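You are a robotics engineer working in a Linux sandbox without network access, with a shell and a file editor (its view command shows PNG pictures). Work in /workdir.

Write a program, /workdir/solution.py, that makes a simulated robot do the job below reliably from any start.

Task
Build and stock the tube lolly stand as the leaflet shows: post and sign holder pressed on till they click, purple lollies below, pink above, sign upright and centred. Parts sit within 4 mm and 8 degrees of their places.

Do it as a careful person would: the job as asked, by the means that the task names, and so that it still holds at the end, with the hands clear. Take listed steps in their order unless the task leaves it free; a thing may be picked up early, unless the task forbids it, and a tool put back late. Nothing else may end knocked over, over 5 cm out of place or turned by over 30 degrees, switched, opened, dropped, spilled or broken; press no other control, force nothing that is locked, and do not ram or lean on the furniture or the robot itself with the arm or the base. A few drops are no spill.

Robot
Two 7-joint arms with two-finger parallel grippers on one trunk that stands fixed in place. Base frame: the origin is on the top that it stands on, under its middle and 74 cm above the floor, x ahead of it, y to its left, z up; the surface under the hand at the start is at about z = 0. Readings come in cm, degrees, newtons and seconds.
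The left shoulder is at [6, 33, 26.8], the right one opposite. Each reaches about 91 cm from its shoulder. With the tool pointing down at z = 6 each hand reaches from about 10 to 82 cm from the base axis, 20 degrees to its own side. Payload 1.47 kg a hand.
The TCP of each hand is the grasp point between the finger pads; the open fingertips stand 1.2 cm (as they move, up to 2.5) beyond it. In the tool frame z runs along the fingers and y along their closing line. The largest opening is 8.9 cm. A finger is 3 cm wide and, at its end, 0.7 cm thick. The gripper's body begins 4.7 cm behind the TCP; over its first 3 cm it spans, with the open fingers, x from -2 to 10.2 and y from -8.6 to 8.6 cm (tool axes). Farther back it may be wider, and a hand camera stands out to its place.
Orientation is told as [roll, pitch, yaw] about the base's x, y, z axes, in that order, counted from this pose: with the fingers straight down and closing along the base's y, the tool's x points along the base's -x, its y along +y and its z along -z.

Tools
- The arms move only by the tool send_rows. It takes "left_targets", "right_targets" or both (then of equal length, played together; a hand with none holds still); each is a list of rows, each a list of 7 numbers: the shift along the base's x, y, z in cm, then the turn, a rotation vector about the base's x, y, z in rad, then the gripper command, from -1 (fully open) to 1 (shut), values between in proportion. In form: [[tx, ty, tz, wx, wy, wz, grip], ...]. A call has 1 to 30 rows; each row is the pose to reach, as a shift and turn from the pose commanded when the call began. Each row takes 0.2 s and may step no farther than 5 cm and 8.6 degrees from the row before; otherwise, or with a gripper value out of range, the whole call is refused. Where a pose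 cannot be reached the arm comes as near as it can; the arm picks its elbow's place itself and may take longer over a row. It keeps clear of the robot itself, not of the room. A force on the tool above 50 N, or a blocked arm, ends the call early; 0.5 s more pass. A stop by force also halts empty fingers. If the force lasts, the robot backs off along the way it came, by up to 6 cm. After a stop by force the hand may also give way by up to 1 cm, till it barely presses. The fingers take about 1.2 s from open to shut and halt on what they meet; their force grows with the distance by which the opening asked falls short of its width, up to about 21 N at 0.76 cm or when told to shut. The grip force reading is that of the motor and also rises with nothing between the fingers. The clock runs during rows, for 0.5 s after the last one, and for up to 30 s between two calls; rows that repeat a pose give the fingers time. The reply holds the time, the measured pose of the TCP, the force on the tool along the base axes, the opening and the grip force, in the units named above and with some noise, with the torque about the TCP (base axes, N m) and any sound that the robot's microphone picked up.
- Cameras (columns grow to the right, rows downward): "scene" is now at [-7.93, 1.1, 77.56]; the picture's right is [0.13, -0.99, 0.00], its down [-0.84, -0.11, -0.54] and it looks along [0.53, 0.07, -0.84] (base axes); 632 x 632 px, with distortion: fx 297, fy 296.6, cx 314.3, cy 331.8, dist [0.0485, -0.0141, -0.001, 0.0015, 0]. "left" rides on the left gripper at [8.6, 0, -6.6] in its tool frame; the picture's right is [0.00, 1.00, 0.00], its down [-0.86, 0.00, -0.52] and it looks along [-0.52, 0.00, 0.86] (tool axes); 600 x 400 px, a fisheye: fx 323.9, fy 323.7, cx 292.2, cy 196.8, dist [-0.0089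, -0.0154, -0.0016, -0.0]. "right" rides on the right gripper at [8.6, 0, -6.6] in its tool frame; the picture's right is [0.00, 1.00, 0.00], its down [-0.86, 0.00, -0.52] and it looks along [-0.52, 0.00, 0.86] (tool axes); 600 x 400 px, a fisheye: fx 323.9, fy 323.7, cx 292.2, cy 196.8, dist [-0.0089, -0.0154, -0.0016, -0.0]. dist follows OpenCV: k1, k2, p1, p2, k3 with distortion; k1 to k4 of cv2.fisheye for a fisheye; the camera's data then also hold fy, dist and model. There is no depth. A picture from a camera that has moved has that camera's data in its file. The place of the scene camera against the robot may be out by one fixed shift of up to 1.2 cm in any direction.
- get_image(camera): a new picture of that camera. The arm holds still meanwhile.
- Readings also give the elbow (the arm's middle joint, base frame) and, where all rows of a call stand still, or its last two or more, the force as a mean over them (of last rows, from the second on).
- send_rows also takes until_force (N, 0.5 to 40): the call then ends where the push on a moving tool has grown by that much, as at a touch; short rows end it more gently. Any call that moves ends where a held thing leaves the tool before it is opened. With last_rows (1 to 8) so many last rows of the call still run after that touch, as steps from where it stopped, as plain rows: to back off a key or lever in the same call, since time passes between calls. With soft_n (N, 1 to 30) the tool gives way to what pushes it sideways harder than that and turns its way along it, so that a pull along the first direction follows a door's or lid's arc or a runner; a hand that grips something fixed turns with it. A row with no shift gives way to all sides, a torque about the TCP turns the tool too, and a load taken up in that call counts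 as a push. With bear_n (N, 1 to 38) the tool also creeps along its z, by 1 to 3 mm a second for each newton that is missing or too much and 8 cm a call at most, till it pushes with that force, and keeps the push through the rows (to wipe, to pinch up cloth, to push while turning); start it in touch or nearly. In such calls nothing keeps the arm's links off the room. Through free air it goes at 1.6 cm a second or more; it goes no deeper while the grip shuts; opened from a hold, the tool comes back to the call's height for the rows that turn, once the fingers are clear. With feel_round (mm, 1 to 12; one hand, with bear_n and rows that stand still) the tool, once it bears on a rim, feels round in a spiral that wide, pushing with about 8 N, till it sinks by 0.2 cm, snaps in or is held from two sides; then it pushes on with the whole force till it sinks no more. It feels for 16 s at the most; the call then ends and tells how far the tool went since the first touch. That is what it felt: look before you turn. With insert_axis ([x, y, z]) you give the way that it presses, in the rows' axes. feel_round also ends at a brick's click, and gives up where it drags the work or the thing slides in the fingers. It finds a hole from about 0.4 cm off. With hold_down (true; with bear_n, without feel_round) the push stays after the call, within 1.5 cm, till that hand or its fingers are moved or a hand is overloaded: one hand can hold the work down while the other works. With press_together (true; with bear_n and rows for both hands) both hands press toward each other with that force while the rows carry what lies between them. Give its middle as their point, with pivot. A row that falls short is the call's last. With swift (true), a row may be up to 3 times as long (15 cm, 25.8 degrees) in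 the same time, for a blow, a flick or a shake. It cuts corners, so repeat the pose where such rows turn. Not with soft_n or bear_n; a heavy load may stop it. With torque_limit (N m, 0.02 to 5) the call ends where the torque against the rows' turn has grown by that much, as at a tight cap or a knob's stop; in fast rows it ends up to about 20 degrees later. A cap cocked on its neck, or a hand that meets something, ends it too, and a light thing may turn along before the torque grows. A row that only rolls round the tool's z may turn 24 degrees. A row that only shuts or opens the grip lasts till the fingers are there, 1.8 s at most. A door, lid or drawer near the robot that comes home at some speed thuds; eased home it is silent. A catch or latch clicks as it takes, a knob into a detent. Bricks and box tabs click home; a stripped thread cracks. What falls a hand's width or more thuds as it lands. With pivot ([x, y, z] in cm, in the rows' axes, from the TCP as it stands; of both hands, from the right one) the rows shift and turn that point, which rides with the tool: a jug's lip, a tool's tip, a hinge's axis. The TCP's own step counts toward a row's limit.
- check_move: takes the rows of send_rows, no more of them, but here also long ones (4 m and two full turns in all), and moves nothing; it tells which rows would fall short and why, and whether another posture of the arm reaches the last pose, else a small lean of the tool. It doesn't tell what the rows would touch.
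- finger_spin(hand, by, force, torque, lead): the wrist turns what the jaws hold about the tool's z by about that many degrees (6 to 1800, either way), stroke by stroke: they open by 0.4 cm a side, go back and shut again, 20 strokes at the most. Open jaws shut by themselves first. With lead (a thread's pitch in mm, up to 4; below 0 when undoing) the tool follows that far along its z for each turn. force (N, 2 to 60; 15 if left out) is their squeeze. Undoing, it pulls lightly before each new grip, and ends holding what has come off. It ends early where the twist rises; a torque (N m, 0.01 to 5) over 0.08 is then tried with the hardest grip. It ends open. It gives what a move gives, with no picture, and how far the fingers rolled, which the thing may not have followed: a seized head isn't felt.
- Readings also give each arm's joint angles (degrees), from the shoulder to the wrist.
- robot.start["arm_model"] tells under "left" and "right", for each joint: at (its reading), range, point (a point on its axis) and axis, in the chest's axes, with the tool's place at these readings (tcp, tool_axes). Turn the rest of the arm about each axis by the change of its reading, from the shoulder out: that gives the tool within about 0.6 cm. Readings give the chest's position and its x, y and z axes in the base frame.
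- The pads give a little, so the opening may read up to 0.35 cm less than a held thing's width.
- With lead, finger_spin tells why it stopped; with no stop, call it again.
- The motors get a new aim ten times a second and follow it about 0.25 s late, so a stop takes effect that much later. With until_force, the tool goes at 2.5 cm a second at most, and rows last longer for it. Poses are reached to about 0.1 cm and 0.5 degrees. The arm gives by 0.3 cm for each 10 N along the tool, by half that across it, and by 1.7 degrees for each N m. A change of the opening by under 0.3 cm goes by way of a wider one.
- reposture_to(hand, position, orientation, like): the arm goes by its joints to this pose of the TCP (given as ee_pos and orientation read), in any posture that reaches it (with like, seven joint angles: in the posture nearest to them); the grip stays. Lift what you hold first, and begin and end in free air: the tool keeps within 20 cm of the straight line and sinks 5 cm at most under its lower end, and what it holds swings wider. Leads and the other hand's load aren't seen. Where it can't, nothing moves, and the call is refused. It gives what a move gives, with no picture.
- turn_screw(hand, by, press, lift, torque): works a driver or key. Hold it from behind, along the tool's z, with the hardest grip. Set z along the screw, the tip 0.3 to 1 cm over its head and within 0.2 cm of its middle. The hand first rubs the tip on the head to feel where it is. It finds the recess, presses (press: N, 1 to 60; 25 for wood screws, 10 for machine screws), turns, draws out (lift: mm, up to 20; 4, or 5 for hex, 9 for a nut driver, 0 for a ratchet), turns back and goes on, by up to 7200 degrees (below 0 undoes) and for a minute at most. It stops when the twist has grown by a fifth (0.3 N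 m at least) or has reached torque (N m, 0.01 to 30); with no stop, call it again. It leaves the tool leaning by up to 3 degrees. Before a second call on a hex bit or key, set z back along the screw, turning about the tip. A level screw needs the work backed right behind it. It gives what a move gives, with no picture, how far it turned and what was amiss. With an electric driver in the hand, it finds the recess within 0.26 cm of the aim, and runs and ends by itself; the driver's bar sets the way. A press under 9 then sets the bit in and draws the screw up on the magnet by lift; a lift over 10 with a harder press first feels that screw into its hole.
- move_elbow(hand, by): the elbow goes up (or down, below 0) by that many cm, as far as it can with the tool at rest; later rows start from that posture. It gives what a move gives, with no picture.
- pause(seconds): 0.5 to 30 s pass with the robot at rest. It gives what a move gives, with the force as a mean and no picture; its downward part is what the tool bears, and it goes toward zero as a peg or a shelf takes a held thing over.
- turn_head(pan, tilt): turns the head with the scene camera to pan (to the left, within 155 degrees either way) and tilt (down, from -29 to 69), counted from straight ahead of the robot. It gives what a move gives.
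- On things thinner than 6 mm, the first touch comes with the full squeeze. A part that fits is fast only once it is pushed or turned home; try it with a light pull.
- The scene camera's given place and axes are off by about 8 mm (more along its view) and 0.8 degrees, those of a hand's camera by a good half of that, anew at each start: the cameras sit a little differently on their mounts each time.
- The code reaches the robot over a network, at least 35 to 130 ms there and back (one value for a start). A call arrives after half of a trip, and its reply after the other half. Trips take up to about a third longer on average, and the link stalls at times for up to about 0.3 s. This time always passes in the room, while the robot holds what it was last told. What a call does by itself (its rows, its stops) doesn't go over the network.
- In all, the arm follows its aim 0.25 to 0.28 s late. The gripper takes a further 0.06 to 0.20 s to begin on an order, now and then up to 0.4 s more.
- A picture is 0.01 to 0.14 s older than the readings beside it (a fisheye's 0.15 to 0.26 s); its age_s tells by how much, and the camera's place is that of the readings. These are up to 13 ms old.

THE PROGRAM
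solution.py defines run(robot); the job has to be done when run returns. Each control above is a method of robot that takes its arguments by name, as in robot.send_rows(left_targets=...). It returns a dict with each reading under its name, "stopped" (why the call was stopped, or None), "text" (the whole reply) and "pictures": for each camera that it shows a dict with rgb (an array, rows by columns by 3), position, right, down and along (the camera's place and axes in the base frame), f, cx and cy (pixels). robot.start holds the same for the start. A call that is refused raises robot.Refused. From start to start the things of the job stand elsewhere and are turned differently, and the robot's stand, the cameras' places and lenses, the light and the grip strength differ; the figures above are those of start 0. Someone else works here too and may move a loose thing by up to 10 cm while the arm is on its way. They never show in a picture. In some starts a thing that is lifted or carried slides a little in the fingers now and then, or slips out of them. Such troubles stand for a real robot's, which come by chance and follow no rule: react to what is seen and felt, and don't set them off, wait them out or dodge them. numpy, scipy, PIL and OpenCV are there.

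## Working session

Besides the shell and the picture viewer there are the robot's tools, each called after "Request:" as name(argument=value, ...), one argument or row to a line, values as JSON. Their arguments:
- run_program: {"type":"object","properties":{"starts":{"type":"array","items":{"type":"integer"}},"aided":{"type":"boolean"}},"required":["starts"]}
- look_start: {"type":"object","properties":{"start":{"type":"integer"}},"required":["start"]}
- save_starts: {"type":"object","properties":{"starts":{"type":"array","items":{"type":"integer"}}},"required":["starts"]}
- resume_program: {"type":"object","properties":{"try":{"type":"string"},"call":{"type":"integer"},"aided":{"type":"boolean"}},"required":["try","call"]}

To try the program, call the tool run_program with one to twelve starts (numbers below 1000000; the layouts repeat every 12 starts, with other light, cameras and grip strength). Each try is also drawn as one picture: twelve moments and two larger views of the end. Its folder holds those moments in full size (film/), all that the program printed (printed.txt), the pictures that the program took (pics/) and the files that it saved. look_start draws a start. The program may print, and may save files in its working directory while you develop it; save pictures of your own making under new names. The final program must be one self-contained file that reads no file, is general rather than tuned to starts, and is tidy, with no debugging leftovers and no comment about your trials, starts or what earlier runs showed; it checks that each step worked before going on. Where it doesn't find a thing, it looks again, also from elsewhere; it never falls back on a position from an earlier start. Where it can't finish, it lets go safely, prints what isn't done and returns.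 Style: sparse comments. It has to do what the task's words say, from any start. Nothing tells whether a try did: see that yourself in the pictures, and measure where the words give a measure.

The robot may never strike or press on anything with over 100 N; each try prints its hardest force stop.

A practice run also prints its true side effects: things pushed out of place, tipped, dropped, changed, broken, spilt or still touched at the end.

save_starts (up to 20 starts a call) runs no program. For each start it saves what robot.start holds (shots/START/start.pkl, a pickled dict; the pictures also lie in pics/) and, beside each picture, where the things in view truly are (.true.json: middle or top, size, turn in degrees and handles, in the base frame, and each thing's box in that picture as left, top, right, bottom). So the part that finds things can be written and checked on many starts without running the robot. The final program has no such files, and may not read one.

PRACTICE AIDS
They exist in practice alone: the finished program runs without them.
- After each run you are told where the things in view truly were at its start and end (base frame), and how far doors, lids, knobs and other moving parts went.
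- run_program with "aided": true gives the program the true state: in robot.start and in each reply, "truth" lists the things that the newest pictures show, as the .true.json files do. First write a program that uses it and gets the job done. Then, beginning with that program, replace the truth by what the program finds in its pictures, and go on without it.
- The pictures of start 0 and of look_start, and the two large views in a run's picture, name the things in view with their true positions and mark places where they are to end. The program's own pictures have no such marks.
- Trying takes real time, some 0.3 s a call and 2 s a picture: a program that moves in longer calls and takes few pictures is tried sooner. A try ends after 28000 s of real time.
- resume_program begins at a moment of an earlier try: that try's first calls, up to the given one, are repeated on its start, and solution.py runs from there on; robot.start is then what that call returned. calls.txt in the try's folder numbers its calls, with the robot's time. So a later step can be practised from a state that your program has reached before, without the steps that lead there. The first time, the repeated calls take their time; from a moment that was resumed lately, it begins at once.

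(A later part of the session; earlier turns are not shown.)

```bash
cd /workdir && cat src/g_job.py
```

```text
# ---------------------------------------------------------------- the job

# The leaflet's steps: the part, what it goes on, its places there, and how deep it enters.
STEPS = [("purple", "foot", [(*cup, 1.8) for cup in FOOT_CUPS], 1.4),
         ("post", "foot", [(0, 0, 2.0)], 1.8),
         ("tier", "foot", [(0, 0, 12.6)], 4.05),
         ("holder", "tier", [(0, 0, 2.46)], 1.6),
         ("pink", "tier", [(*cup, 0.4) for cup in TIER_CUPS], 1.4),
         ("sign", "tier", [(0, 0, 8.6)], 1.65)]
SNAP_ON = ("post", "holder")
HOME_DEPTH = {"post": 1.8, "sign": 1.4}

# Views that cover the table: the spot looked at, and the camera's yaw, pitch and distance.
OUTLOOKS = {
    "left": [((24, 38, 0), 180, 5, 46), ((14, 46, 0), -140, 8, 44), ((40, 42, 0), -90, 12, 46), ((46, 16, 5), 20, 0, 46),
             ((38, 8, 0), -90, 5, 48), ((14, 15, 0), -130, 5, 46), ((22, 8, 0), 180, 5, 46)],
    "right": [((22, -32, 0), 180, 5, 46), ((40, -38, 0), -90, 0, 46), ((46, -12, 5), -20, 0, 46), ((36, -8, 0), 90, 5, 48),
              ((14, -16, 0), 165, -8, 50), ((22, -4, 0), 180, 5, 46)]}


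class Seat:
    """A place for a part on another part, its base, or else on the table."""

    def __init__(self, table, kind, base, place, entry):
        self.table, self.kind, self.base, self.place, self.entry = table, kind, base, place, entry

    @property
    def pose(self):
        return self.table.one(self.base).pose @ self.place if self.base else self.place

    def holds(self, pose):
        return gap(self.pose, pose)[0] < 0.35 and lean_of(pose) < 6


class Job:
    PATIENCE = 8

    def __init__(self, robot):
        self.link, self.table, self.calibrated, self.misses, self.homes = Link(robot), Table(), False, 0, {}
        self.arms = [Arm(self.link, hand, self.table) for hand in HANDS]
        self.arms[0].other, self.arms[1].other = self.arms[::-1]
        self.seats = [Seat(self.table, kind, base, frame(place), entry) for kind, base, places, entry in STEPS for place in places]

    def empty_seats(self):
        return [s for s in self.seats if all(p.seat is not s for p in self.table.parts)]

    def work(self):
        """Look, build, and look again, after a setback as at the end."""
        for _ in range(14):
            try:
                self.take_stock(self.survey())
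                if not self.empty_seats():
                    return
                for _ in range(20):
                    if seats := self.empty_seats():
                        self.fill([s for s in seats if s.kind == seats[0].kind])
            except Setback as why:
                print(f"Setback: {why}.")
                if self.misses >= self.PATIENCE:
                    return

    # ------------------------------------------------------------ looking

    def survey(self):
        """Pictures of the whole table by each empty hand, from other sides when something was missed before."""
        swing, views = (0, 30, -30, 55, -55)[self.misses % 5], []
        for arm in self.arms:
            arm.park()
        for arm in self.arms:
            if not arm.held:
                for spot, yaw, pitch, distance in OUTLOOKS[arm.hand]:
                    if any(arm.try_travel(viewpoint(spot, y, pitch, distance), 1.0) for y in (yaw + swing, yaw)):
                        views.append(arm.look())
                        views[-1].learn_table()
                arm.park()
        if not self.calibrated:
            self.table.right, self.table.left = table_edge(views, -1) or self.table.right, table_edge(views, 1) or self.table.left
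        return views

    def search(self, views):
        return Search(views, (-10, self.table.right), (70, self.table.left))

    def take_stock(self, views):
        """Confirm each part in its seat or where it was, and search for the rest."""
        table = self.table
        if not self.calibrated:
            self.calibrate_roughly(views)
        search = self.search(views)
        for kind, count in STOCK.items():
            old = [p for p in table.all(kind) if all(p is not arm.held for arm in self.arms)]
            table.parts = [p for p in table.parts if p not in old]
            for part in self.confirmed(search, kind, old):
                if len(table.all(kind)) < count and all(differ(kind, part.pose, p.pose, 1.5, 180) for p in table.all(kind)):
                    table.parts.append(part)
            while len(table.all(kind)) < count and (fit := search.find(kind, table.solids())):
                table.parts.append(Part(kind, fit.pose))
                if kind in HOME_DEPTH and lean_of(fit.pose) < 1:
                    self.homes[kind] = Seat(table, kind, None, fit.pose, HOME_DEPTH[kind])
                    if kind == "sign":
                        table.parts = [p for p in table.parts if p.kind != "rest"] + [Part("rest", shifted(fit.pose, -0.6 * UP))]
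            if kind == "foot" and old and table.all(kind):
                table.move(old[0], table.one(kind).pose)
        if not self.calibrated:
            self.calibrate_closely(views)

    def confirmed(self, search, kind, old):
        """The parts of a kind that the views show in seats, or where they last were."""
        others, waiting = self.table.solids(), {s.kind for s in self.empty_seats() if s.kind != kind}
        for seat in self.seats:
            if seat.kind in waiting:
                break
            if seat.kind == kind and self.table.all(seat.base):
                was = next((p for p in old if p.seat is seat), None)
                pose = was.pose if was else seat.pose
                views = search.views_of(kind, pose)
                fit = views and fit_part(views, kind, pose, (0.15, 0.15, 0.3, 0, 0, 2), (6, 4, 2), others)
                if was and (kind in (*SNAP_ON, "tier") or not fit or fit.count < 25 or fit.support > 0.15):
                    yield was
                elif fit and fit.support > 0.35:
                    yield Part(kind, fit.pose, seat if kind not in SNAP_ON and seat.holds(fit.pose) else None)
        for part in old:
            if not part.seat and not part.lost:
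                views = search.views_of(kind, part.pose)
                fit = views and refit(views, kind, part.pose, others)
                if fit and fit.support > 0.3:
                    yield Part(kind, fit.pose)
                elif not fit or fit.count < 25:
                    yield part

    def calibrate_roughly(self, views):
        """The round plates of the foot and the tier tell how the cameras sit on their mounts."""
        search, plates = self.search(views), []
        for kind in ("foot", "tier"):
            share = search.share("teal", [s for plate in plates for s in plate.solids()])
            plates += [Part(kind + " plate", pose) for _, pose in search.guesses(kind, share, rests(kind, False), 1)]
        if len(plates) < 2:
            self.misses += 1
            raise Setback("the foot and the tier were not both seen")
        calibrate(views, plates, (14, 8, 4))
        self.table.parts = [p for p in self.table.parts if p.kind != "unseen"]

    def calibrate_closely(self, views):
        foot, views = self.table.one("foot"), list(views)
        for arm in self.arms:
            for yaw in (0, 90, 180, 270):
                wishes = [(abs(swing) / 30 + abs(pitch - 5) / 20 + far / 5, yaw + swing, pitch, 22 + far)
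                          for swing in (-30, -15, 0, 15, 30) for pitch in (-10, 5, 20) for far in (0, 5)]
                if any(arm.try_travel(pose, 1.0) for pose in choose_viewpoint(arm, foot.pose[:3, 3] + 2 * UP, wishes, [foot])):
                    views.append(arm.look())
            arm.park()
        plates = [foot, *self.table.all("tier")]
        calibrate(views, plates, (6, 3, 2), self.table.solids(plates))
        self.calibrated = True

    def sight_base(self, seat, views):
        """Refit what a seat is on. A base that is not where it was is a setback."""
        for kind in dict.fromkeys(["foot"] * (seat.base == "tier") + [seat.base] * bool(seat.base)):
            base = self.table.one(kind)
            fit = fit_part(views, kind, base.pose, (0.25, 0.25, 0, 0, 0, 2), (8, 4, 2), self.table.solids([base]))
            if fit.support > 0.25:
                self.table.move(base, fit.pose)
            elif kind == seat.base and fit.count > 25:
                raise Setback(f"the {kind} is not where it was")

    def sight_hold(self, arm, views):
        """Refit how a part sits in the fingers: it may have slid along the pads or swung between them."""
        part, others = arm.held, self.table.solids([arm.held])
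        pads = arm.tool @ frame((0, 0, fingertip(arm.width) - 1.2))

        def fit_from(slide, swing):
            pose = pads @ frame(rotation=turn("y", swing)) @ inverse(pads) @ part.pose @ frame((0, 0, -slide))
            fit = fit_part(views, part.kind, pose, (0.2, 0.03, 0.3, 0.3, 4, 0.3), (8, 4, 2), others, pads)
            return fit.support - 0.07 * bool(slide or swing), fit.pose

        support, pose = max((fit_from(*start) for start in ((0, 0), (0.5, 0), (1.1, 0), (0, -7), (0, 7))), key=lambda f: f[0])
        if support > 0.2:
            part.pose, arm.hold = pose, inverse(arm.tool) @ pose

    def call_witness(self, arm, seat):
        """The other hand comes to watch from the side, if it can, and best with the base as the background."""
        spot = seat.pose[:3, 3] + (seat.entry + 0.7) * UP
        facing = np.degrees(np.arctan2(arm.tool[1, 1], arm.tool[0, 1]))
        inward = unit(seat.pose[:2, :2] @ -seat.place[:2, 3]) * (seat.kind in LOLLIES)
        wishes = [(abs(wrap(yaw - facing, 180)) / 30 + abs(pitch + 15) / 30 + far / 10 - inward @ turn("z", yaw)[:2, 0],
                   yaw, pitch, 22 + far) for yaw in range(0, 360, 15) for pitch in (0, -15, -25) for far in (0, 6, 12)]
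        return any(arm.other.try_travel(pose, 1.0) for pose in choose_viewpoint(arm.other, spot, wishes, [arm.held]))

    # ------------------------------------------------------------ handling

    def fill(self, seats):
        """Bring one part to one of these seats, or at least a step nearer."""
        kind = seats[0].kind
        arm = next((a for a in self.arms if a.held), None)
        if not arm:
            loose = [p for p in self.table.all(kind) if not p.seat]
            grasp = self.plan(loose, lambda part: seats)
            if not grasp:
                self.misses += 1
                grasp = self.misses < self.PATIENCE and self.plan(loose, self.spare_seats)
            if not grasp:
                raise Setback(f"no way was found to grasp the {kind} part" if loose else f"no {kind} part was found")
            if not self.pick(grasp):
                return
            arm = grasp.arm
        if not (arm.held.kind == kind and self.place(arm, seats) or self.place(arm, self.spare_seats(arm.held))):
            raise Setback(f"the {arm.held.kind} part could not be put down")

    def plan(self, parts, seats_for):
        best = None
        for part in parts:
            if goals := [s.pose for s in seats_for(part)]:
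                best = plan_grasp(self.arms, part, goals, self.nearby(part.kind), best.total if best else np.inf) or best
        return best

    def nearby(self, kind):
        """What comes between the fingers as a part goes on."""
        return self.table.all("post") if kind == "tier" else []

    def spare_seats(self, part):
        """Where a part can be put down to be taken anew: where it came from, or standing or lying in the clear."""
        kind, others = part.kind, self.table.solids([a.held for a in self.arms])
        seats, outline = [self.homes[kind]] if kind in self.homes else [], outline_points(kind)
        attitudes = [] if kind in HOME_DEPTH else [turn("z", yaw) for yaw in ((0,) if kind in LOLLIES else (0, 90))]
        if kind in LYING_GRIPS and lean_of(part.pose) > 30:
            level = turn("y", 90) @ axes_along(part.pose[:3, 2], -UP).T @ part.pose[:3, :3]
            attitudes += [turn("z", yaw) @ level for yaw in range(0, 360, 60)]
        spots = np.mgrid[20:48:2, -40:44:2, 1:2].reshape(3, -1).T.astype(float)
        merit = np.minimum(distance_to(others, spots), 10) - np.linalg.norm(spots - (32, 0, 1), axis=1) / 15
        for _ in range(3):
            spot = spots[merit.argmax()]
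            merit[np.linalg.norm(spots - spot, axis=1) < 10] = -np.inf
            for rotation in attitudes:
                points = outline @ rotation.T
                pose = frame((*(spot - points.mean(0))[:2], -points[:, 2].min()), rotation)
                if distance_to(others, apply(pose, outline)).min() > 2:
                    seats.append(Seat(self.table, kind, None, pose, 0.0))
        goals = [s.pose for s in self.empty_seats() if s.kind == kind and self.table.all(s.base)]
        return [s for s in seats if goals and plan_grasp(self.arms, Part(kind, s.pose), goals, self.nearby(kind), 7)] or seats

    def pick(self, grasp):
        """False if the grasp has to be planned anew, as there is no way to it or a closer look tells against it."""
        arm, part = grasp.arm, grasp.part
        aim = grasp.source @ grasp.pose
        arm.other.park()
        if np.linalg.norm(aim[:2, 3] - arm.other.chain.shoulder[:2]) < 24:
            arm.other.hop(Arm.TUCKED)
        arm.open_to(grasp.opening)
        views = []
        if part.kind in ("sign", "post") or lean_of(part.pose) > 1:
            views = [arm.look() for side in (-6, 6) if arm.try_travel(aim @ frame((0, side, -9)), 1.0)]
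        if not arm.travel(backed(aim, 7)):
            arm.shunned.append(aim)
            return False
        views.append(arm.look())
        others = self.table.solids([part])
        fit = (best_spin(views, part.kind, grasp.source, others) if part.kind == "post" else
               refit(views, part.kind, grasp.source, others, 0.5, (16, 8, 4, 2)))
        if fit.support < 0.25 or fit.each[-1] < 0.2 and part.kind != "sign":
            part.lost = True
            raise Setback(f"the {part.kind} part is not where it was")
        part.pose, aim = fit.pose, fit.pose @ grasp.pose
        if np.isinf(pose_costs(arm, [aim], grasp.opening, [part])[0]) and differ(part.kind, fit.pose, grasp.source, 0.3, 4):
            return False
        try:
            self.seize(grasp, aim)
        except Setback:
            arm.shunned.append(aim)
            arm.open_to(grasp.opening)
            arm.glide(backed(aim, 7))
            raise
        return True

    @staticmethod
    def seize(grasp, aim):
        arm, part = grasp.arm, grasp.part
        arm.reach(backed(aim, 4), within=0.2)
        arm.reach(aim, 0.5, 0.2, until_force=4)
        arm.shut()
        if abs(arm.width - grasp.width) > 0.4 or arm.width < 0.05:
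            raise Setback(f"the fingers shut to {arm.width:.1f} cm on the {part.kind} part")
        planned, seen = inverse(grasp.pose), inverse(arm.tool) @ part.pose
        arm.take(part, shifted(planned, (seen - planned)[:3, 3] * (1, 0, 1)))
        if arm.glide(shifted(arm.tool, 3.5 * UP), 0.5, until_force=10):
            raise Setback(f"the {part.kind} part did not come free")

    def place(self, arm, seats):
        """Put the held part into the seat that suits the hold best. False if none suits or it does not go in."""
        part = arm.held

        def aim(height):
            return shifted(seat.pose @ likeness @ inverse(arm.hold), height * UP)

        for _ in range(4):
            choices = [(*best_turn(arm, part.kind, [s.pose], inverse(arm.hold), arm.width + 0.8, [part, *self.nearby(part.kind)]), s)
                       for s in seats]
            cost, pose, seat = min(choices, key=lambda c: c[0], default=(np.inf, None, None))
            if np.isinf(cost):
                return False
            likeness = inverse(seat.pose) @ pose
            if arm.travel(aim(seat.entry + 2.0)):
                break
            arm.shunned.append(aim(0))
        else:
            return False
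        watchers = [arm] + [arm.other] * self.call_witness(arm, seat)
        for _ in range(5):
            self.line_up(arm, seat, watchers, aim)
            if self.push_home(arm, seat):
                break
            arm.glide(shifted(arm.tool, (seat.pose[2, 3] + seat.entry + 1.0 - part.pose[2, 3]) * UP), 0.5)
        else:
            return False
        arm.open_to(arm.width + (0.6 if part.kind == "tier" else 0.9))
        part.pose, part.seat = seat.pose @ likeness, seat if seat in self.seats else None
        arm.reach(backed(arm.tool, 6), 1.5, 0.5)
        if part.seat and part.kind not in SNAP_ON:
            views = [a.look() for a in watchers]
            fit = fit_part(views, part.kind, part.pose, (0.2, 0.2, 0, 0, 0, 3), (6, 3, 2), self.table.solids([part]))
            if fit.support < 0.2:
                part.seat = None
                raise Setback(f"the {part.kind} part does not show in its place")
            part.pose = fit.pose
        return True

    def line_up(self, arm, seat, watchers, aim):
        """Bring the held part just above its seat, till a look no longer changes the aim much."""
        for _ in range(3):
            place, hold = aim(0) @ arm.hold, arm.hold
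            views = [a.look() for a in watchers]
            self.sight_base(seat, views)
            self.sight_hold(arm, views)
            goal = aim(seat.entry + 0.5)
            for _ in range(3):
                miss = (goal @ arm.hold - arm.held.pose)[:3, 3]
                if np.linalg.norm(miss * (1, 1, 0.5)) > 0.13 or gap(arm.tool, goal)[1] > 1:
                    if stopped := arm.glide(goal, 0.6, **({"until_force": 4} if miss[2] < -0.5 else {})):
                        raise Setback(f"the {arm.held.kind} part met something: {stopped}")
            if gap(place, aim(0) @ arm.hold)[0] < 0.35 and gap(hold, arm.hold)[0] < 0.35:
                return

    def push_home(self, arm, seat):
        """Feel for the opening and, once the part has entered, press it home."""
        part, snaps = arm.held, self.link.snaps
        snap_on = part.kind in SNAP_ON and seat in self.seats

        def height():
            return part.pose[2, 3] - seat.pose[2, 3]

        if not seat.entry:
            arm.bear(2, 12)
            return height() < 0.8
        arm.bear(8 if snap_on else 4, 3, feel_round=5)
        if not snap_on:
            return height() < 0.6
        for force in (15, 22, 30):
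            if self.link.snaps == snaps and height() < seat.entry - 0.1:
                arm.bear(force, 10)
        if self.link.snaps == snaps and height() < 0.4:
            return bool(arm.glide(shifted(arm.tool, 0.6 * UP), 0.1, until_force=2.5))
        return self.link.snaps > snaps

    def finish(self):
        """Leave nothing in the fingers and the hands clear, and tell what is not done."""
        for arm in self.arms:
            try:
                if arm.held and not self.place(arm, self.spare_seats(arm.held)):
                    arm.glide(shifted(arm.tool, -arm.tool[2, 3] * UP), 0.5, until_force=3)
                    arm.open_to(arm.width + 1.0)
                arm.park()
            except Setback as why:
                print(f"Could not clear the {arm.hand} hand, as {why}.")
        left = [seat.kind for seat in self.empty_seats()]
        print("Not done: " + ", ".join(left) if left else "The stand is built and stocked.")


def run(robot):
    job = Job(robot)
    job.work()
    job.finish()
```

```bash
cd /workdir && cat src/c_vision.py
```

```text
# ---------------------------------------------------------------- pictures

def ramp(x, low, high):
    return np.clip((x - low) / (high - low), 0, 1)


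def sample(image, uv):
    flat = np.asarray(uv, np.float32).reshape(-1, uv.shape[-2], 2)
    return cv2.remap(image, flat, None, cv2.INTER_LINEAR, borderMode=cv2.BORDER_CONSTANT)


class Camera:
    """What a run learns about one hand camera: the error of its mount and the table's colour in it."""

    def __init__(self):
        self.mount, self.tints = np.eye(4), []


class View:
    """A fisheye picture with its camera's place."""

    def __init__(self, picture, camera, screens):
        axes = np.array([picture[k] for k in ("right", "down", "along")], float).T
        self.told = frame(picture["position"], Rotation.from_matrix(axes).as_matrix())
        self.focal, self.centre = np.array([picture["f"], picture["fy"]]), np.array([picture["cx"], picture["cy"]])
        self.lens, self.camera, self.screens = [float(k) for k in picture["dist"][:4]], camera, screens
        self.rgb = np.asarray(picture["rgb"])[..., :3]
        self.size = np.array(self.rgb.shape[1::-1])
        self.cache = {}

    @property
    def pose(self):
        return self.told @ self.camera.mount

    def bend(self, angle):
        a, k = np.minimum(angle, 1.3) ** 2, self.lens
        return 1 + a * (k[0] + a * (k[1] + a * (k[2] + a * k[3])))

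    def pixels(self, local):
        radius = np.hypot(local[..., 0], local[..., 1]) + 1e-6
        angle = np.arctan2(radius, local[..., 2])
        scale = (angle * self.bend(angle) / radius)[..., None]
        return local[..., :2] * scale * self.focal.astype(local.dtype) + self.centre.astype(local.dtype)

    def project(self, points):
        return self.pixels(apply(inverse(self.pose), points))

    def rays(self, uv):
        m = (np.asarray(uv, float) - self.centre) / self.focal
        angle = bent = np.linalg.norm(m, axis=-1) + 1e-9
        for _ in range(5):
            angle = bent / self.bend(angle)
        return np.concatenate([m * (np.sin(angle) / bent)[..., None], np.cos(angle)[..., None]], -1) @ self.pose[:3, :3].T

    def shows(self, uv, border=4):
        return ((uv > border) & (uv < self.size - 1 - border)).all(-1) & (np.linalg.norm(uv - self.centre, axis=-1) < 315)

    def kept(self, name, make):
        if name not in self.cache:
            self.cache[name] = make()
        return self.cache[name]

    def sharp(self):
        return self.kept("sharp", lambda: cv2.GaussianBlur(self.rgb.astype(np.float32), (0, 0), 0.7))

    def raw_tint(self):
        """Log of red over green, of blue over green, and of green."""
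        def make():
            c = np.log(cv2.GaussianBlur(self.rgb.astype(np.float32), (0, 0), 1.0) + 4)
            return np.dstack([c[..., 0] - c[..., 1], c[..., 2] - c[..., 1], c[..., 1]])
        return self.kept("raw", make)

    def tint(self):
        return self.raw_tint() - np.median(self.camera.tints, 0).astype(np.float32)

    def learn_table(self):
        grid = np.mgrid[0:60:2, -44:56:2, 0:1].reshape(3, -1).T
        uv = self.project(grid)
        self.camera.tints.append(np.median(sample(self.raw_tint(), uv[self.shows(uv)])[0], 0))

    def colour(self, paint):
        """How much each pixel looks like that paint, from 0 to 1."""
        def make():
            red, blue, light = self.tint().transpose(2, 0, 1)
            lit = ramp(light, -2.4, -1.9)
            if paint == "teal":
                return ramp(-red, 0.12, 0.4) * ramp(-np.abs(blue - 0.03), -0.4, -0.25) * lit
            if paint in ("purple", "pink"):
                hue = np.degrees(np.arctan2(blue, red))
                fit = ramp(hue, 41, 48) * ramp(-hue, -95, -80) if paint == "purple" else ramp(-hue, -47, -40) * ramp(hue, 10, 20)
                return fit * ramp(np.hypot(red, blue), 0.22, 0.5) * lit
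            if paint == "wood":
                return ramp(red, 0.08, 0.16) * ramp(-blue, 0.06, 0.14) * ramp(-red, -0.6, -0.45) * lit
            if paint == "paper":
                return ramp(blue - red, 0.05, 0.11) * ramp(light, -1.0, -0.7) * ramp(-np.hypot(red, blue), -0.36, -0.28)
            if paint == "wrapper":
                return ramp(blue + red, 0.03, 0.2) * ramp(blue, -0.04, 0.0) * lit
            plain = ((np.abs(red) < 0.09) & (np.abs(blue) < 0.12) & (light > -1)).astype(np.float32)
            yellow = cv2.GaussianBlur(-blue - red, (0, 0), 1.0)
            yellow -= cv2.blur(yellow * plain, (81, 81)) / (cv2.blur(plain, (81, 81)) + 0.05)
            return ramp(yellow, 0.025, 0.08) * ramp(-np.abs(red - 0.02), -0.15, -0.09) * ramp(-blue, 0.01, 0.05) * ramp(light, -1.3, -1)
        return self.kept(paint, lambda: make().astype(np.float32))

    def open_pixels(self):
        """1 where neither the fingers nor the robot's columns are in the picture."""
        def make():
            uv = np.mgrid[0:self.size[1]:4, 0:self.size[0]:4][::-1].transpose(1, 2, 0) + 1.5
            rays, free = self.rays(uv).reshape(-1, 3), self.shows(uv, 0)
            for solid in in_line(self.screens, self.pose[:3, 3], rays):
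                free &= np.isinf(solid.hit(self.pose[:3, 3], rays, 0.25)).reshape(free.shape)
            return cv2.resize(free.astype(np.float32), tuple(self.size))
        return self.kept("open", make)


# ---------------------------------------------------------------- fitting shapes to edges

class Edges:
    """The edges that a part should show in a view, and where the picture has them."""

    def __init__(self, view, kind, pose, reach, others=()):
        self.view, eye = view, view.pose[:3, 3]
        own = [s.moved(pose) for s in SHAPES[kind]]
        spacing = round(max(np.linalg.norm(own[0].centre - eye) / 70, 0.04 * own[0].half.max(), 0.2), 1)
        points, tangents, bevelled = (np.vstack(a) for a in zip(*(s.edges(eye, spacing) for s in own if s.paint or kind in LOLLIES)))
        ranges, sight = np.linalg.norm(points - eye, axis=1), unit(points - eye)
        solids = own + in_line(others, eye, sight)
        seen = view.shows(view.project(points), reach + 3) & (np.abs((tangents * sight).sum(1)) < 0.97)
        for solid in solids:
            if solid.paint != "hole":
                seen &= solid.hit(eye, sight, -0.02) > ranges - 0.05
        for screen in in_line(view.screens, eye, sight):
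            seen &= screen.hit(eye, sight, 0.08 + reach * 0.01) > ranges - 0.05
        points, tangents, bevelled, sight = points[seen], tangents[seen], bevelled[seen], sight[seen]

        # What lies just to either side of each edge tells whether it shows, and how.
        across = unit(np.cross(tangents, sight))
        beside = unit(np.vstack([points - 0.05 * across, points + 0.05 * across]) - eye)
        index, upness = (a.reshape(2, -1) for a in first_hit(solids, eye, beside))
        paint = np.array([s.paint or "" for s in solids] + [""])[index]
        shade = np.where(paint == "hole", -2, upness)
        paint = np.where(paint == "hole", "teal", paint)
        mine = (index >= 0) & (index < len(own))
        telling = np.where(mine.all(0) | (mine & (paint != "")).any(0), mine & (paint != ""), mine[::-1] & (paint == "teal"))
        outline = paint[0] != paint[1]
        crease = ~outline & np.isin(paint[0], ("teal", "cream")) & (np.abs(shade[0] - shade[1]) > 0.45)
        flip = np.where(outline, ~telling[0], shade[1] > shade[0])
        keep = telling.any(0) & (outline | crease)

        points, across = bevelled[keep], (across * np.where(flip, -1, 1)[:, None])[keep]
        self.local, self.outline = apply(inverse(pose), points), outline[keep]
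        self.expected = view.project(points)
        along = unit(view.project(points + 0.01 * tangents[keep]) - self.expected)
        self.normal = along[:, ::-1] * (1, -1)
        self.normal *= np.sign(((view.project(points + 0.01 * across) - self.expected) * self.normal).sum(1))[:, None]
        self.weight, self.found = np.zeros(len(points)), self.expected
        if len(points):
            self.search(np.where(flip, paint[1], paint[0])[keep], reach)

    def search(self, paints, reach):
        step = 0.5 if reach < 8 else 1.0
        offsets = np.arange(-reach - 2, reach + 2.01, step)
        uv = self.expected[:, None] + offsets[:, None] * self.normal[:, None]
        along = self.normal[:, None, ::-1] * (1, -1)
        rgb = sum(sample(self.view.sharp(), uv + k * along) for k in (-1, 0, 1)) / 3
        slope = np.gradient(rgb, step, axis=1) / (rgb.mean((1, 2), keepdims=True) + 10)
        strength = np.where(self.outline[:, None], np.linalg.norm(slope, axis=2) / 1.7, -slope.mean(2))
        gate = np.ones_like(strength)
        for paint in set(paints):
            rows = paints == paint
            image = self.view.colour(paint)
            inner, outer = (sample(image, uv[rows] + k * self.normal[rows, None]) for k in (-2.5, 2.5))
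            floor = 0.15 * (paint == "cream")
            gate[rows] = np.maximum(np.where(self.outline[rows, None], inner - 0.8 * outer, inner), floor)
        merit = np.sqrt(np.clip(strength, 0, 0.25)) * gate * np.exp(-0.7 * (offsets / reach) ** 2)
        peak = (strength[:, 1:-1] >= strength[:, :-2]) & (strength[:, 1:-1] > strength[:, 2:])
        merit = merit[:, 1:-1] * peak * (np.abs(offsets[1:-1]) <= reach)
        i, j = np.arange(len(merit)), merit.argmax(1) + 1
        a, b, c = strength[i, j - 1], strength[i, j], strength[i, j + 1]
        offset = offsets[j] + step * np.clip((a - c) / (2 * (a - 2 * b + c) - 1e-9), -0.5, 0.5)
        self.found = self.expected + offset[:, None] * self.normal
        self.weight = ramp(b, 0.012, 0.05) * ramp(gate[i, j], 0.05, 0.5) * (merit.max(1) > 0)

    def misfit(self, pose, eye):
        uv = self.view.pixels(apply(inverse(eye) @ pose, self.local))
        return ((uv - self.found) * self.normal).sum(1)


class Fit:
    """Robust least squares of edge misfits. `scene(x)` lists (view, camera pose, kind, part pose)."""

    def __init__(self, scene, spread, reaches, others=(), on_round=None):
        spread = np.append(spread, 0.4)  # the last unknown is by how many pixels blur swells an outline
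        x = np.zeros(len(spread))
        for reach in reaches:
            if on_round:
                on_round(x[:-1])
            edges = [Edges(view, kind, pose, reach, others) for view, _, kind, pose in scene(x[:-1])]
            trust = np.concatenate([e.weight for e in edges])
            outline = np.concatenate([e.outline for e in edges])

            def misfit(y):
                return np.concatenate([e.misfit(pose, eye) for e, (_, eye, _, pose) in zip(edges, scene(y[:-1]))]) + y[-1] * outline

            r = misfit(x)
            jac = np.column_stack([(misfit(x + 1e-3 * d) - r) / 1e-3 for d in np.eye(len(x))])
            start, noise = x.copy(), max(1.0, reach / 2.5)
            for soft in np.geomspace(reach, max(0.5, reach / 5), 5):
                w = trust / (1 + ((r + jac @ (x - start)) / soft) ** 2) / noise ** 2
                info = jac.T @ (jac * w[:, None]) + np.diag(spread ** -2.0)
                x = start - np.linalg.solve(info, jac.T @ (w * r) + start / spread ** 2)
        agree = trust * np.exp(-0.5 * (misfit(x) / 1.0) ** 2)
        cuts = np.cumsum([len(e.weight) for e in edges])[:-1]
        self.x, self.error = x[:-1], np.sqrt(np.diag(np.linalg.inv(info)))[:-1]
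        self.count, self.agreeing = len(agree), agree.sum()
        self.support = self.agreeing / max(self.count, 25)
        self.each = [a.sum() / max(len(a), 15) for a in np.split(agree, cuts)]
        self.edges = edges


def middle_of(kind):
    """The middle of what is seen best of a part."""
    return np.mean([s.pose[:3, 3] for s in SHAPES[kind] if s.paint], 0)


def fit_part(views, kind, pose, spread, reaches, others=(), about=None):
    """Refine a pose. `spread` is the doubt about shifts (cm) and turns (degrees) in the frame `about`."""
    about = pose @ frame(middle_of(kind)) if about is None else about
    spread = np.array(spread, float)
    free, rest, eyes = spread > 0, inverse(about) @ pose, [v.pose for v in views]

    def place(x):
        full = np.zeros(6)
        full[free] = x
        return about @ twist(full) @ rest

    def scene(x):
        placed = place(x)
        return [(view, eye, kind, placed) for view, eye in zip(views, eyes)]

    fit = Fit(scene, spread[free], reaches, others)
    fit.pose = place(fit.x)
    return fit


def views_of(views, point, most=6):
    """The views that show a point best."""
    def clear(view):
        uv = view.project(point)
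        return view.shows(uv, 15) and sample(view.open_pixels(), uv[None])[0, 0] > 0.5
    return sorted(filter(clear, views), key=lambda v: np.linalg.norm(v.pose[:3, 3] - point))[:most]


def table_edge(views, side):
    """The y at which the first long line runs along the table on one side, or None."""
    ys, xs = side * np.arange(44, 80, 0.5), np.arange(14, 56, 1.0)
    grid = np.stack(np.broadcast_arrays(xs, ys[:, None], 0.0), -1)
    steps, counts = np.zeros((len(ys) - 2, len(xs))), np.full((len(ys) - 2, len(xs)), 1e-3)
    for view in views:
        uv = view.project(grid)
        light = sample(view.raw_tint()[..., 2], uv)
        seen = (sample(view.open_pixels(), uv) > 0.99) & (np.abs(view.pose[1, 3] - ys[:, None]) < 45)
        seen = seen[2:] & seen[:-2]
        steps += np.abs(light[2:] - light[:-2]) * seen
        counts += seen
    lines = np.nonzero(np.percentile(steps / counts, 35, axis=1) > 0.07)[0]
    return ys[lines[0] + 1] if len(lines) else None
```

```bash
cd /workdir && cat src/c_zsearch.py; cat dev/rec.py dev/calls.py
```

```text
# ---------------------------------------------------------------- finding things

def silhouette(view, solids, grow=2):
    mask = np.zeros(view.size[::-1], np.uint8)
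    for solid in solids:
        uv = view.project(solid.edges(view.pose[:3, 3], 2.5)[0])
        if view.shows(uv, -30).any():
            cv2.fillConvexPoly(mask, cv2.convexHull(np.round(uv).astype(np.int32)), 1)
    return cv2.dilate(mask, np.ones((2 * grow + 1,) * 2, np.uint8))


@functools.cache
def probes(kind, count=90):
    """Points inside a part's main paint, and points a little outside it."""
    solids = [s for s in SHAPES[kind] if s.paint == SHAPES[kind][0].paint]
    if kind == "sign":
        solids = [box(11, 0.3, 4, 9), box(11, 0.3, 0, 2)]
    span = np.array([s.pose[:3, 3] + k * (np.abs(s.pose[:3, :3]) @ s.half + 2) for s in solids for k in (-1, 1)])
    points = np.random.default_rng(0).uniform(span.min(0), span.max(0), (30000, 3))
    away = distance_to(solids, points)
    inside, around = points[away < 0][:count], points[(away > 0.9) & (away < 1.8)]
    if kind in ("foot", "tier", "tray", "block"):
        inside, around = points[(away < 0) & (points[:, 2] < 1.8)][:count], around[(around[:, 2] > 0) & (around[:, 2] < 1)]
    elif kind in ("sign", "leaflet"):
        around = around[np.abs(solids[0].local(around)[:, np.argmin(solids[0].half)]) < 0.5]
    return inside[np.argsort(inside[:, 2])], around[:count]


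def rests(kind, fallen):
    """The ways a part may stand, or lie when it has fallen."""
    def turned(poses, period, step):
        return [upright(0, 0, 0, yaw) @ pose for pose in poses for yaw in range(0, period, step)]

    def lying(height, roll=0, slope=0):
        return frame((0, 0, height), turn("y", 90 - slope) @ turn("z", roll))

    if kind == "holder":
        return turned([frame((0, 0, 0.3))], 180, 20) + turned(
            [lying(0.8, 90, -2), lying(1.6, 90, -8), lying(0.8, 90, 15), lying(2.6, 90), lying(1.0, 0, 9), lying(2.0)], 360, 12)
    if kind in LOLLIES:
        return turned([lying(z, 0, slope) for z, slope in ((1.1, 0), (1.3, 15), (3.6, -20), (2.9, 0))], 360, 15) if fallen \
            else [frame((0, 0, z)) for z in (0.2, 1.8)]
    if kind == "post":
        return turned([lying(z, 0, slope) for z, slope in ((1.2, 0), (0.8, 10), (3.2, -10), (3, 0), (1, 25), (6, -22))], 360, 8) \
            if fallen else [frame((0, 0, 0.8))]
    if kind == "sign":
        leaning = [frame((0, 0, z), turn("x", lean)) for z, lean in ((0.2, 90), (2.2, 90), (0.2, 75), (2.4, 104), (0.2, 55), (0.2, 35))]
        return turned(leaning, 360, 8) if fallen else turned([frame((0, 0, 0.6))], 180, 6)
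    if kind == "tier" and fallen:
        return turned([frame((0, 0, 5.7 * np.sin(np.radians(lean))), turn("y", lean)) for lean in (12, 25, 45)], 360, 20) \
            + [frame((0, 0, 2.2)), frame((0, 0, 2.4), turn("y", 180))]
    if kind == "leaflet":
        return [upright(0, 0, 0, yaw) for yaw in range(-15, 16, 3)]
    return turned([np.eye(4)], {"tray": 90, "block": 360}.get(kind, 1), 10)


def floor_under(point, solids):
    """Height of what a thing at this point stands on."""
    start = point + 0.5 * UP
    drops = [s.hit(start, -UP[None])[0] for s in solids]
    return max([0.0] + [start[2] - d for d in drops if d > 0])


def refit(views, kind, pose, others, doubt=0.5, reaches=(9, 5, 3, 2)):
    """A part that stands stays on its floor; one that leans or lies may be anyhow."""
    spin = 0 if kind in LOLLIES else 15
    if lean_of(pose) > 1:
        return fit_part(views, kind, pose, doubt * np.array([1, 1, 1, 15, 15, spin]), reaches, others)
    height = pose[2, 3] if kind in ("post", "sign") else floor_under(pose[:3, 3], others)
    return fit_part(views, kind, upright(*pose[:2, 3], height, yaw_of(pose)), doubt * np.array([1, 1, 0, 0, 0, spin]), reaches, others)


def best_spin(views, kind, pose, others):
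    """Fit a part whose turn about its own axis is not known well."""
    def best(start, yaws, reaches):
        return max((refit(views, kind, start @ upright(0, 0, 0, yaw), others, 0.4, reaches) for yaw in yaws), key=lambda f: f.agreeing)

    if kind == "leaflet":
        return refit(views, kind, pose, others, 1.5, (24, 12, 6, 3))
    if kind == "post":
        return best(refit(views, kind, pose, others).pose, range(-80, 81, 20), (4, 2))
    if kind in ("foot", "tier"):
        plate = refit(views, kind + " plate", pose, others).pose
        return best(best(plate, range(-40, 41, 10), (5, 2)).pose, (0, 90), (2,))
    return refit(views, kind, pose, others)


def wrapper_seen(views, pose):
    """How well the views show a lolly's printed wrapper where the pose puts it."""
    points = apply(pose, [(x, 0.5 * y, z) for z in np.arange(0.8, 4.3, 0.4) for x in (-0.4, 0.4) for y in (-1, 0, 1)])
    return np.mean([sample(v.colour("wrapper"), v.project(points)).mean() for v in views])


class Search:
    """Finds parts by the share of the views that see their paint in each half-centimetre cell."""

    CELL = 0.5

    def __init__(self, views, low, high):
        self.views, self.corner = views, np.r_[low, 0.25]
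        self.size = (*np.ceil((np.asarray(high) - low) / self.CELL).astype(int), 32)

    def maps(self):
        """The pixel of each cell in each view."""
        cells = np.indices(self.size, np.float32).reshape(3, self.size[0], -1).transpose(1, 2, 0)
        cells = cells * np.float32(self.CELL) + self.corner.astype(np.float32)
        backs = [inverse(view.pose).astype(np.float32) for view in self.views]
        return [np.round(v.pixels(cells @ b[:3, :3].T + b[:3, 3])).astype(np.int16) for v, b in zip(self.views, backs)]

    def share(self, paint, known):
        """Pixels that known things of that paint account for have no vote."""
        total = np.zeros((*self.maps[0].shape[:2], 2), np.float32)
        for view, uv in zip(self.views, self.maps):
            spare = 1 - silhouette(view, [s for s in known if s.paint in (paint, "paper")])
            beside_fingers = ramp(view.tint()[..., 2], -1.6, -1.2) * (paint not in ("paper", "cream"))
            vote = view.colour(paint) * np.maximum(view.open_pixels(), beside_fingers) * spare
            ballots = np.dstack([vote, np.maximum(vote, view.open_pixels() * np.maximum(spare, 0.15))])
            total += cv2.remap(ballots.astype(np.float32), uv, None, cv2.INTER_NEAREST)
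        return (total[..., 0] / (total[..., 1] + 0.7)).reshape(self.size)

    def guesses(self, kind, share, poses, most):
        """Each pose, slid over the table, is scored by its paint inside less its paint around."""
        inside, around = probes(kind)
        anchor = inside[np.linalg.norm(inside - inside.mean(0) - 0.3 * UP, axis=1).argmin()]
        seeds_at = [np.argwhere(share[:, :, level] > 0.2) for level in range(self.size[2])]
        found = []
        for pose in poses:
            origin = apply(pose, anchor)
            seeds = seeds_at[int(np.clip(round((origin[2] - self.corner[2]) / self.CELL), 0, self.size[2] - 1))]
            score = np.zeros(len(seeds))
            for points, sign in ((inside, 1), (around, -1)):
                cells = np.round((apply(pose, points) - (*origin[:2], self.corner[2])) / self.CELL).astype(int)
                cells = cells[(cells[:, 2] >= 0) & (cells[:, 2] < self.size[2])]
                i, j = (np.clip(seeds[:, None, k] + cells[:, k], 0, self.size[k] - 1) for k in (0, 1))
                score += sign * share[i, j, cells[:, 2]].sum(1) / max(len(cells), 1)
            for k in np.argsort(-score)[:3 if len(poses) > 20 else 100]:
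                if score[k] > 0.1:
                    found.append((score[k], shifted(pose, (*(seeds[k] * self.CELL + self.corner[:2] - origin[:2]), 0))))
        found = sorted(found, key=lambda f: -f[0])[:600]
        if kind in LOLLIES and len(poses) > 20:
            found = sorted(((s + wrapper_seen(self.views_of(kind, p), p) - 0.2, p) for s, p in found[:100] if self.views_of(kind, p)),
                           key=lambda f: -f[0])
        chosen = []
        for score, pose in found:
            if score > 0.6 * found[0][0] and len(chosen) < most and all(differ(kind, pose, other, 1.2, 20) for _, other in chosen):
                chosen.append((score, pose))
        return chosen

    def views_of(self, kind, pose):
        return self.views if kind == "leaflet" else views_of(self.views, apply(pose, middle_of(kind)), 5)

    def find(self, kind, known):
        """The fit that best accounts for paint that the known things leave over, or None."""
        share, fits = self.share(SHAPES[kind][0].paint, known), []
        for fallen in (False, True) if kind in ("tier", "post", "sign", *LOLLIES) else (False,):
            for score, pose in self.guesses(kind, share, rests(kind, fallen), 8 if fallen or kind == "holder" else 3):
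                views = self.views_of(kind, pose)
                if len(views) > 1:
                    fit = best_spin(views, kind, pose, known)
                    fit.merit = fit.support + 0.5 * score
                    fits.append(fit)
            if any(f.support > 0.45 for f in fits):
                break
        return max((f for f in fits if f.support > (0.1 if kind in FIXTURES else 0.25)), key=lambda f: f.merit, default=None)


def differ(kind, a, b, distance, degrees):
    """Whether two poses of a part are apart by more than that, its symmetry aside."""
    turned = a[:3, :3].T @ b[:3, :3]
    spin = 0 if kind in LOLLIES else abs(wrap(yaw_of(turned), 180))
    return np.linalg.norm(apply(a, middle_of(kind)) - apply(b, middle_of(kind))) > distance or max(lean_of(turned), spin) > degrees


def calibrate(views, parts, reaches, others=()):
    """Fit the cameras' mounts together with the places of parts that stand flat."""
    cameras = list(dict.fromkeys(v.camera for v in views))
    mounts = [c.mount for c in cameras]
    pairs = [(v, i) for i, part in enumerate(parts) for c in cameras
             for v in views_of([v for v in views if v.camera is c], part.pose[:3, 3], 9)]

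    def unpack(x):
        return ({c: m @ twist(x[6 * i:6 * i + 6]) for i, (c, m) in enumerate(zip(cameras, mounts))},
                [p.pose @ upright(a, b, 0, yaw) for p, (a, b, yaw) in zip(parts, x[6 * len(cameras):].reshape(-1, 3))])

    def scene(x):
        mount, poses = unpack(x)
        return [(v, v.told @ mount[v.camera], parts[i].kind, poses[i]) for v, i in pairs]

    def adopt(x):
        for camera, mount in unpack(x)[0].items():
            camera.mount = mount

    fit = Fit(scene, [0.4, 0.4, 0.4, 0.6, 0.6, 0.6] * len(cameras) + [1, 1, 5] * len(parts), reaches, others, adopt)
    adopt(fit.x)
    for part, pose in zip(parts, unpack(fit.x)[1]):
        part.pose = pose
    return fit


# ---- development recorder
import pickle as _pk, traceback as _tb
np.set_printoptions(precision=2,suppress=True,linewidth=200)
_KN={'foot':'weighted stand foot','tier':'upper tier','sign':'stand sign','post':'stand post','holder':'sign holder','purple':'purple tube lolly','pink':'pink tube lolly','leaflet':'leaflet','tray':'lolly tray','block':'parts block','rest':'sign rest'}
_HT={'foot':1.9,'tier':1.2,'sign':4.5,'post':7.35,'holder':3.9,'purple':4,'pink':4,'tray':1.1,'block':1.3,'rest':1}
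_OUT=[];_LIMIT=900
def _say(*a): _OUT.append('%4d '%(len(REC.log)-1)+' '.join(str(x) for x in a))
def _err(kind,pose,last=2):
    c=apply(pose,(9.65,0,13.3) if kind=='leaflet' else (0,0,_HT[kind]))
    T=[t for tr in REC.truths[:-last-1:-1] for t in tr if _KN[kind] in t['name']]
    if not T: return str(c)
    t=min(T,key=lambda t:np.linalg.norm(c-t['centre']))
    return 'err'+str(np.r_[c-t['centre'],0 if kind in LOLLIES else wrap(yaw_of(pose)-t['yaw']+(90 if kind=='leaflet' else 0),90 if kind=='tray' else 180),lean_of(pose)-t['tilt']])
class _Rec:
    def __init__(s, robot):
        s._r=robot; s.start=robot.start; s.Refused=robot.Refused; s.log=[('start',{},robot.start)]; s.truths=[];s.fits=[];s.marks=[]
    def __getattr__(s,name):
        f=getattr(s._r,name)
        def call(**k):
            if len(s.log)>_LIMIT: raise RuntimeError('call limit')
            try: r=f(**k)
            except s.Refused as e:
                s.log.append((name,k,str(e))); _say('  [refused %s: %s]'%(name,str(e)[:200])); raise
            s.log.append((name,k,r))
            if name=='get_image': s.truths.append(r.get('truth') or [])
            extra=[l for l in r['text'].split('\n') if not l.startswith(('left','right','chest','head','clock','taken','truth'))]
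            extra=[l.replace('stopped in row 3 ','').replace('; the commanded pose is now the measured one','') for l in extra if 'as much as was asked' not in l]
            if extra: _say('  [%s %s]'%(name,extra))
            return r
        return call
_fit_part=fit_part
def fit_part(views,kind,*a,**k):
    f=_fit_part(views,kind,*a,**k);REC.fits.append((kind,f.support,np.array(f.each),f.count,f.pose));del REC.fits[:-30];return f
def _last(kind,pose):
    F=[f for f in REC.fits if f[0]==kind and np.allclose(f[4],pose)] or [f for f in REC.fits if f[0]==kind]
    return 'sup %s n%d'%(F[-1][2],F[-1][3]) if F else ''
def _wrap(cls,name,after,before=None):
    raw=cls.__dict__[name];f=raw.__func__ if isinstance(raw,staticmethod) else raw
    def g(*a,**k):
        b=before(*a,**k) if before else None
        try: r=f(*a,**k)
        except Setback as e: _say('  !',name,e);raise
        after(r,b,*a,**k);return r
    setattr(cls,name,staticmethod(g) if isinstance(raw,staticmethod) else g)
def _mark(j,tag): REC.marks.append((len(REC.log)-1,tag,[(p.kind,p.pose,bool(p.seat),p.lost) for p in j.table.parts],{a.hand:(a.camera.mount,a.held and (a.held.kind,a.hold)) for a in j.arms}))
def _stock(r,b,j,views):
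    _mark(j,'stock')
    _say('STOCK',len(views),'views; edges',j.table.right,j.table.left,[np.r_[a.camera.mount[:3,3],np.degrees(rotvec(a.camera.mount[:3,:3]))] for a in j.arms] if not b else '')
    for p in j.table.parts:
        e=_err(p.kind,p.pose,len(views)+8)
        if not e.startswith('err') or np.abs(np.array(e[4:-1].split(),float)*(1,1,1,.06,.06)).max()>(1.2 if p.kind=='leaflet' else .25) or lean_of(p.pose)>3: _say('     ',p.kind,'seated'*bool(p.seat),p.pose[:3,3],'lean %.0f'%lean_of(p.pose),e)
    _say('      missing',[k for k,n in STOCK.items() if len(j.table.all(k))<n],'empty',len(j.empty_seats()))
_wrap(Job,'take_stock',_stock,lambda j,v:j.calibrated)
def _pick0(j,g): _say('PICK',g.kind,g.arm.hand,g.source[:3,3],'lean %.0f cost %.1f pitch %.0f'%(lean_of(g.source),g.total,lean_of(g.pose@frame(rotation=TOOL_DOWN))))
def _pick1(r,b,j,g): _mark(j,'picked');_say('   picked',r,'w',g.arm.width)
_wrap(Job,'pick',_pick1,_pick0)
def _shut(a):
    F=REC.fits[-1];F=max([f for f in REC.fits[-9:] if f[0]=='post'],key=lambda f:f[1]) if F[0]=='post' else F
    _say('   hover',_err(F[0],F[4],3),'sup',F[2],'n',F[3])
_wrap(Arm,'shut',lambda *a:None,_shut)
def _base(r,b,j,seat,views):
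    if seat.base: p=j.table.one(seat.base);_say('   base',_err(p.kind,p.pose),_last(p.kind,p.pose),'moved %.2f'%gap(b,p.pose)[0])
_wrap(Job,'sight_base',_base,lambda j,s,v:s.base and j.table.one(s.base).pose)
def _hold(r,b,j,a,views):
    _mark(j,'hold');d=a.hold@inverse(b)
    _say('   hold',_err(a.held.kind,a.held.pose),_last(a.held.kind,a.held.pose),'tip moved',(a.hold-b)[:3,3],'swing %.1f'%np.degrees(rotvec(d[:3,:3])[1]))
_wrap(Job,'sight_hold',_hold,lambda j,a,v:a.hold)
_wrap(Job,'push_home',lambda r,b,j,a,s:_say('   push',r,'off',(a.held.pose-s.pose)[:3,3],'F',a.reading('contact_force')))
def _place(r,b,j,a,s): _mark(j,'placed');_say('   placed',r,'seat'*bool(b.seat),_err(b.kind,b.pose),_last(b.kind,b.pose))
_wrap(Job,'place',_place,lambda j,a,s:a.held)
_wrap(Job,'call_witness',lambda r,b,j,a,s:r or _say('   no witness'))
_run=run
def run(robot):
    global REC
    REC=_Rec(robot); t=time.time(); c=time.process_time()
    try: _run(REC)
    except Exception: _say(_tb.format_exc());print(_tb.format_exc().strip().split('\n')[-1])
    finally:
        if type(robot).__name__!='Replay':
            open('dev.txt','w').write('\n'.join(_OUT)+'\n')
            for n,k,r in REC.log:
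                for p in (r.get('pictures') or {}).values() if isinstance(r,dict) else (): p.pop('rgb',None)
            _pk.dump(REC.log,open('log.pkl','wb'));_pk.dump(REC.marks,open('marks.pkl','wb'))
        print('calls %d, real %.0f s, cpu %.0f s'%(len(REC.log),time.time()-t,time.process_time()-c))
def _seize0(g,aim):
    a=g.arm;t=a.tool;r=a.link.call('check_move',**{a.hand+'_targets':[[*map(float,np.r_[p[:3,3]-t[:3,3],rotvec(p[:3,:3]@t[:3,:3].T)]),a.grip] for p in (aim,shifted(aim,3.5*UP))]})
    _say('   check',{k:v for k,v in r.items() if k not in('pictures','truth')})
_wrap(Job,'seize',lambda *a:None,_seize0)
import pickle,numpy as np,sys
log=pickle.load(open('/workdir/runs/%s/log.pkl'%sys.argv[1],'rb'))
for i in range(int(sys.argv[2]),int(sys.argv[3])):
    n,k,r=log[i];h=k.get('hand') or k.get('camera') or [x for x in ('left','right') if x+'_targets' in k][0]
    a={a:np.round(b,1).tolist() for a,b in k.items() if a in('position','orientation','like','until_force')}
    if n=='send_rows': a['rows']=(len(k[h+'_targets']),np.round(k[h+'_targets'][-1],2).tolist())
    print(i,n[:6],h,a,r if isinstance(r,str) else (r[h+'_ee_pos'],r[h+'_joint angles'] if 'q' in sys.argv else r[h+'_contact_force'],r[h+'_width'],(r['stopped'] or '')[:30]) if h+'_ee_pos' in r else '')
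```

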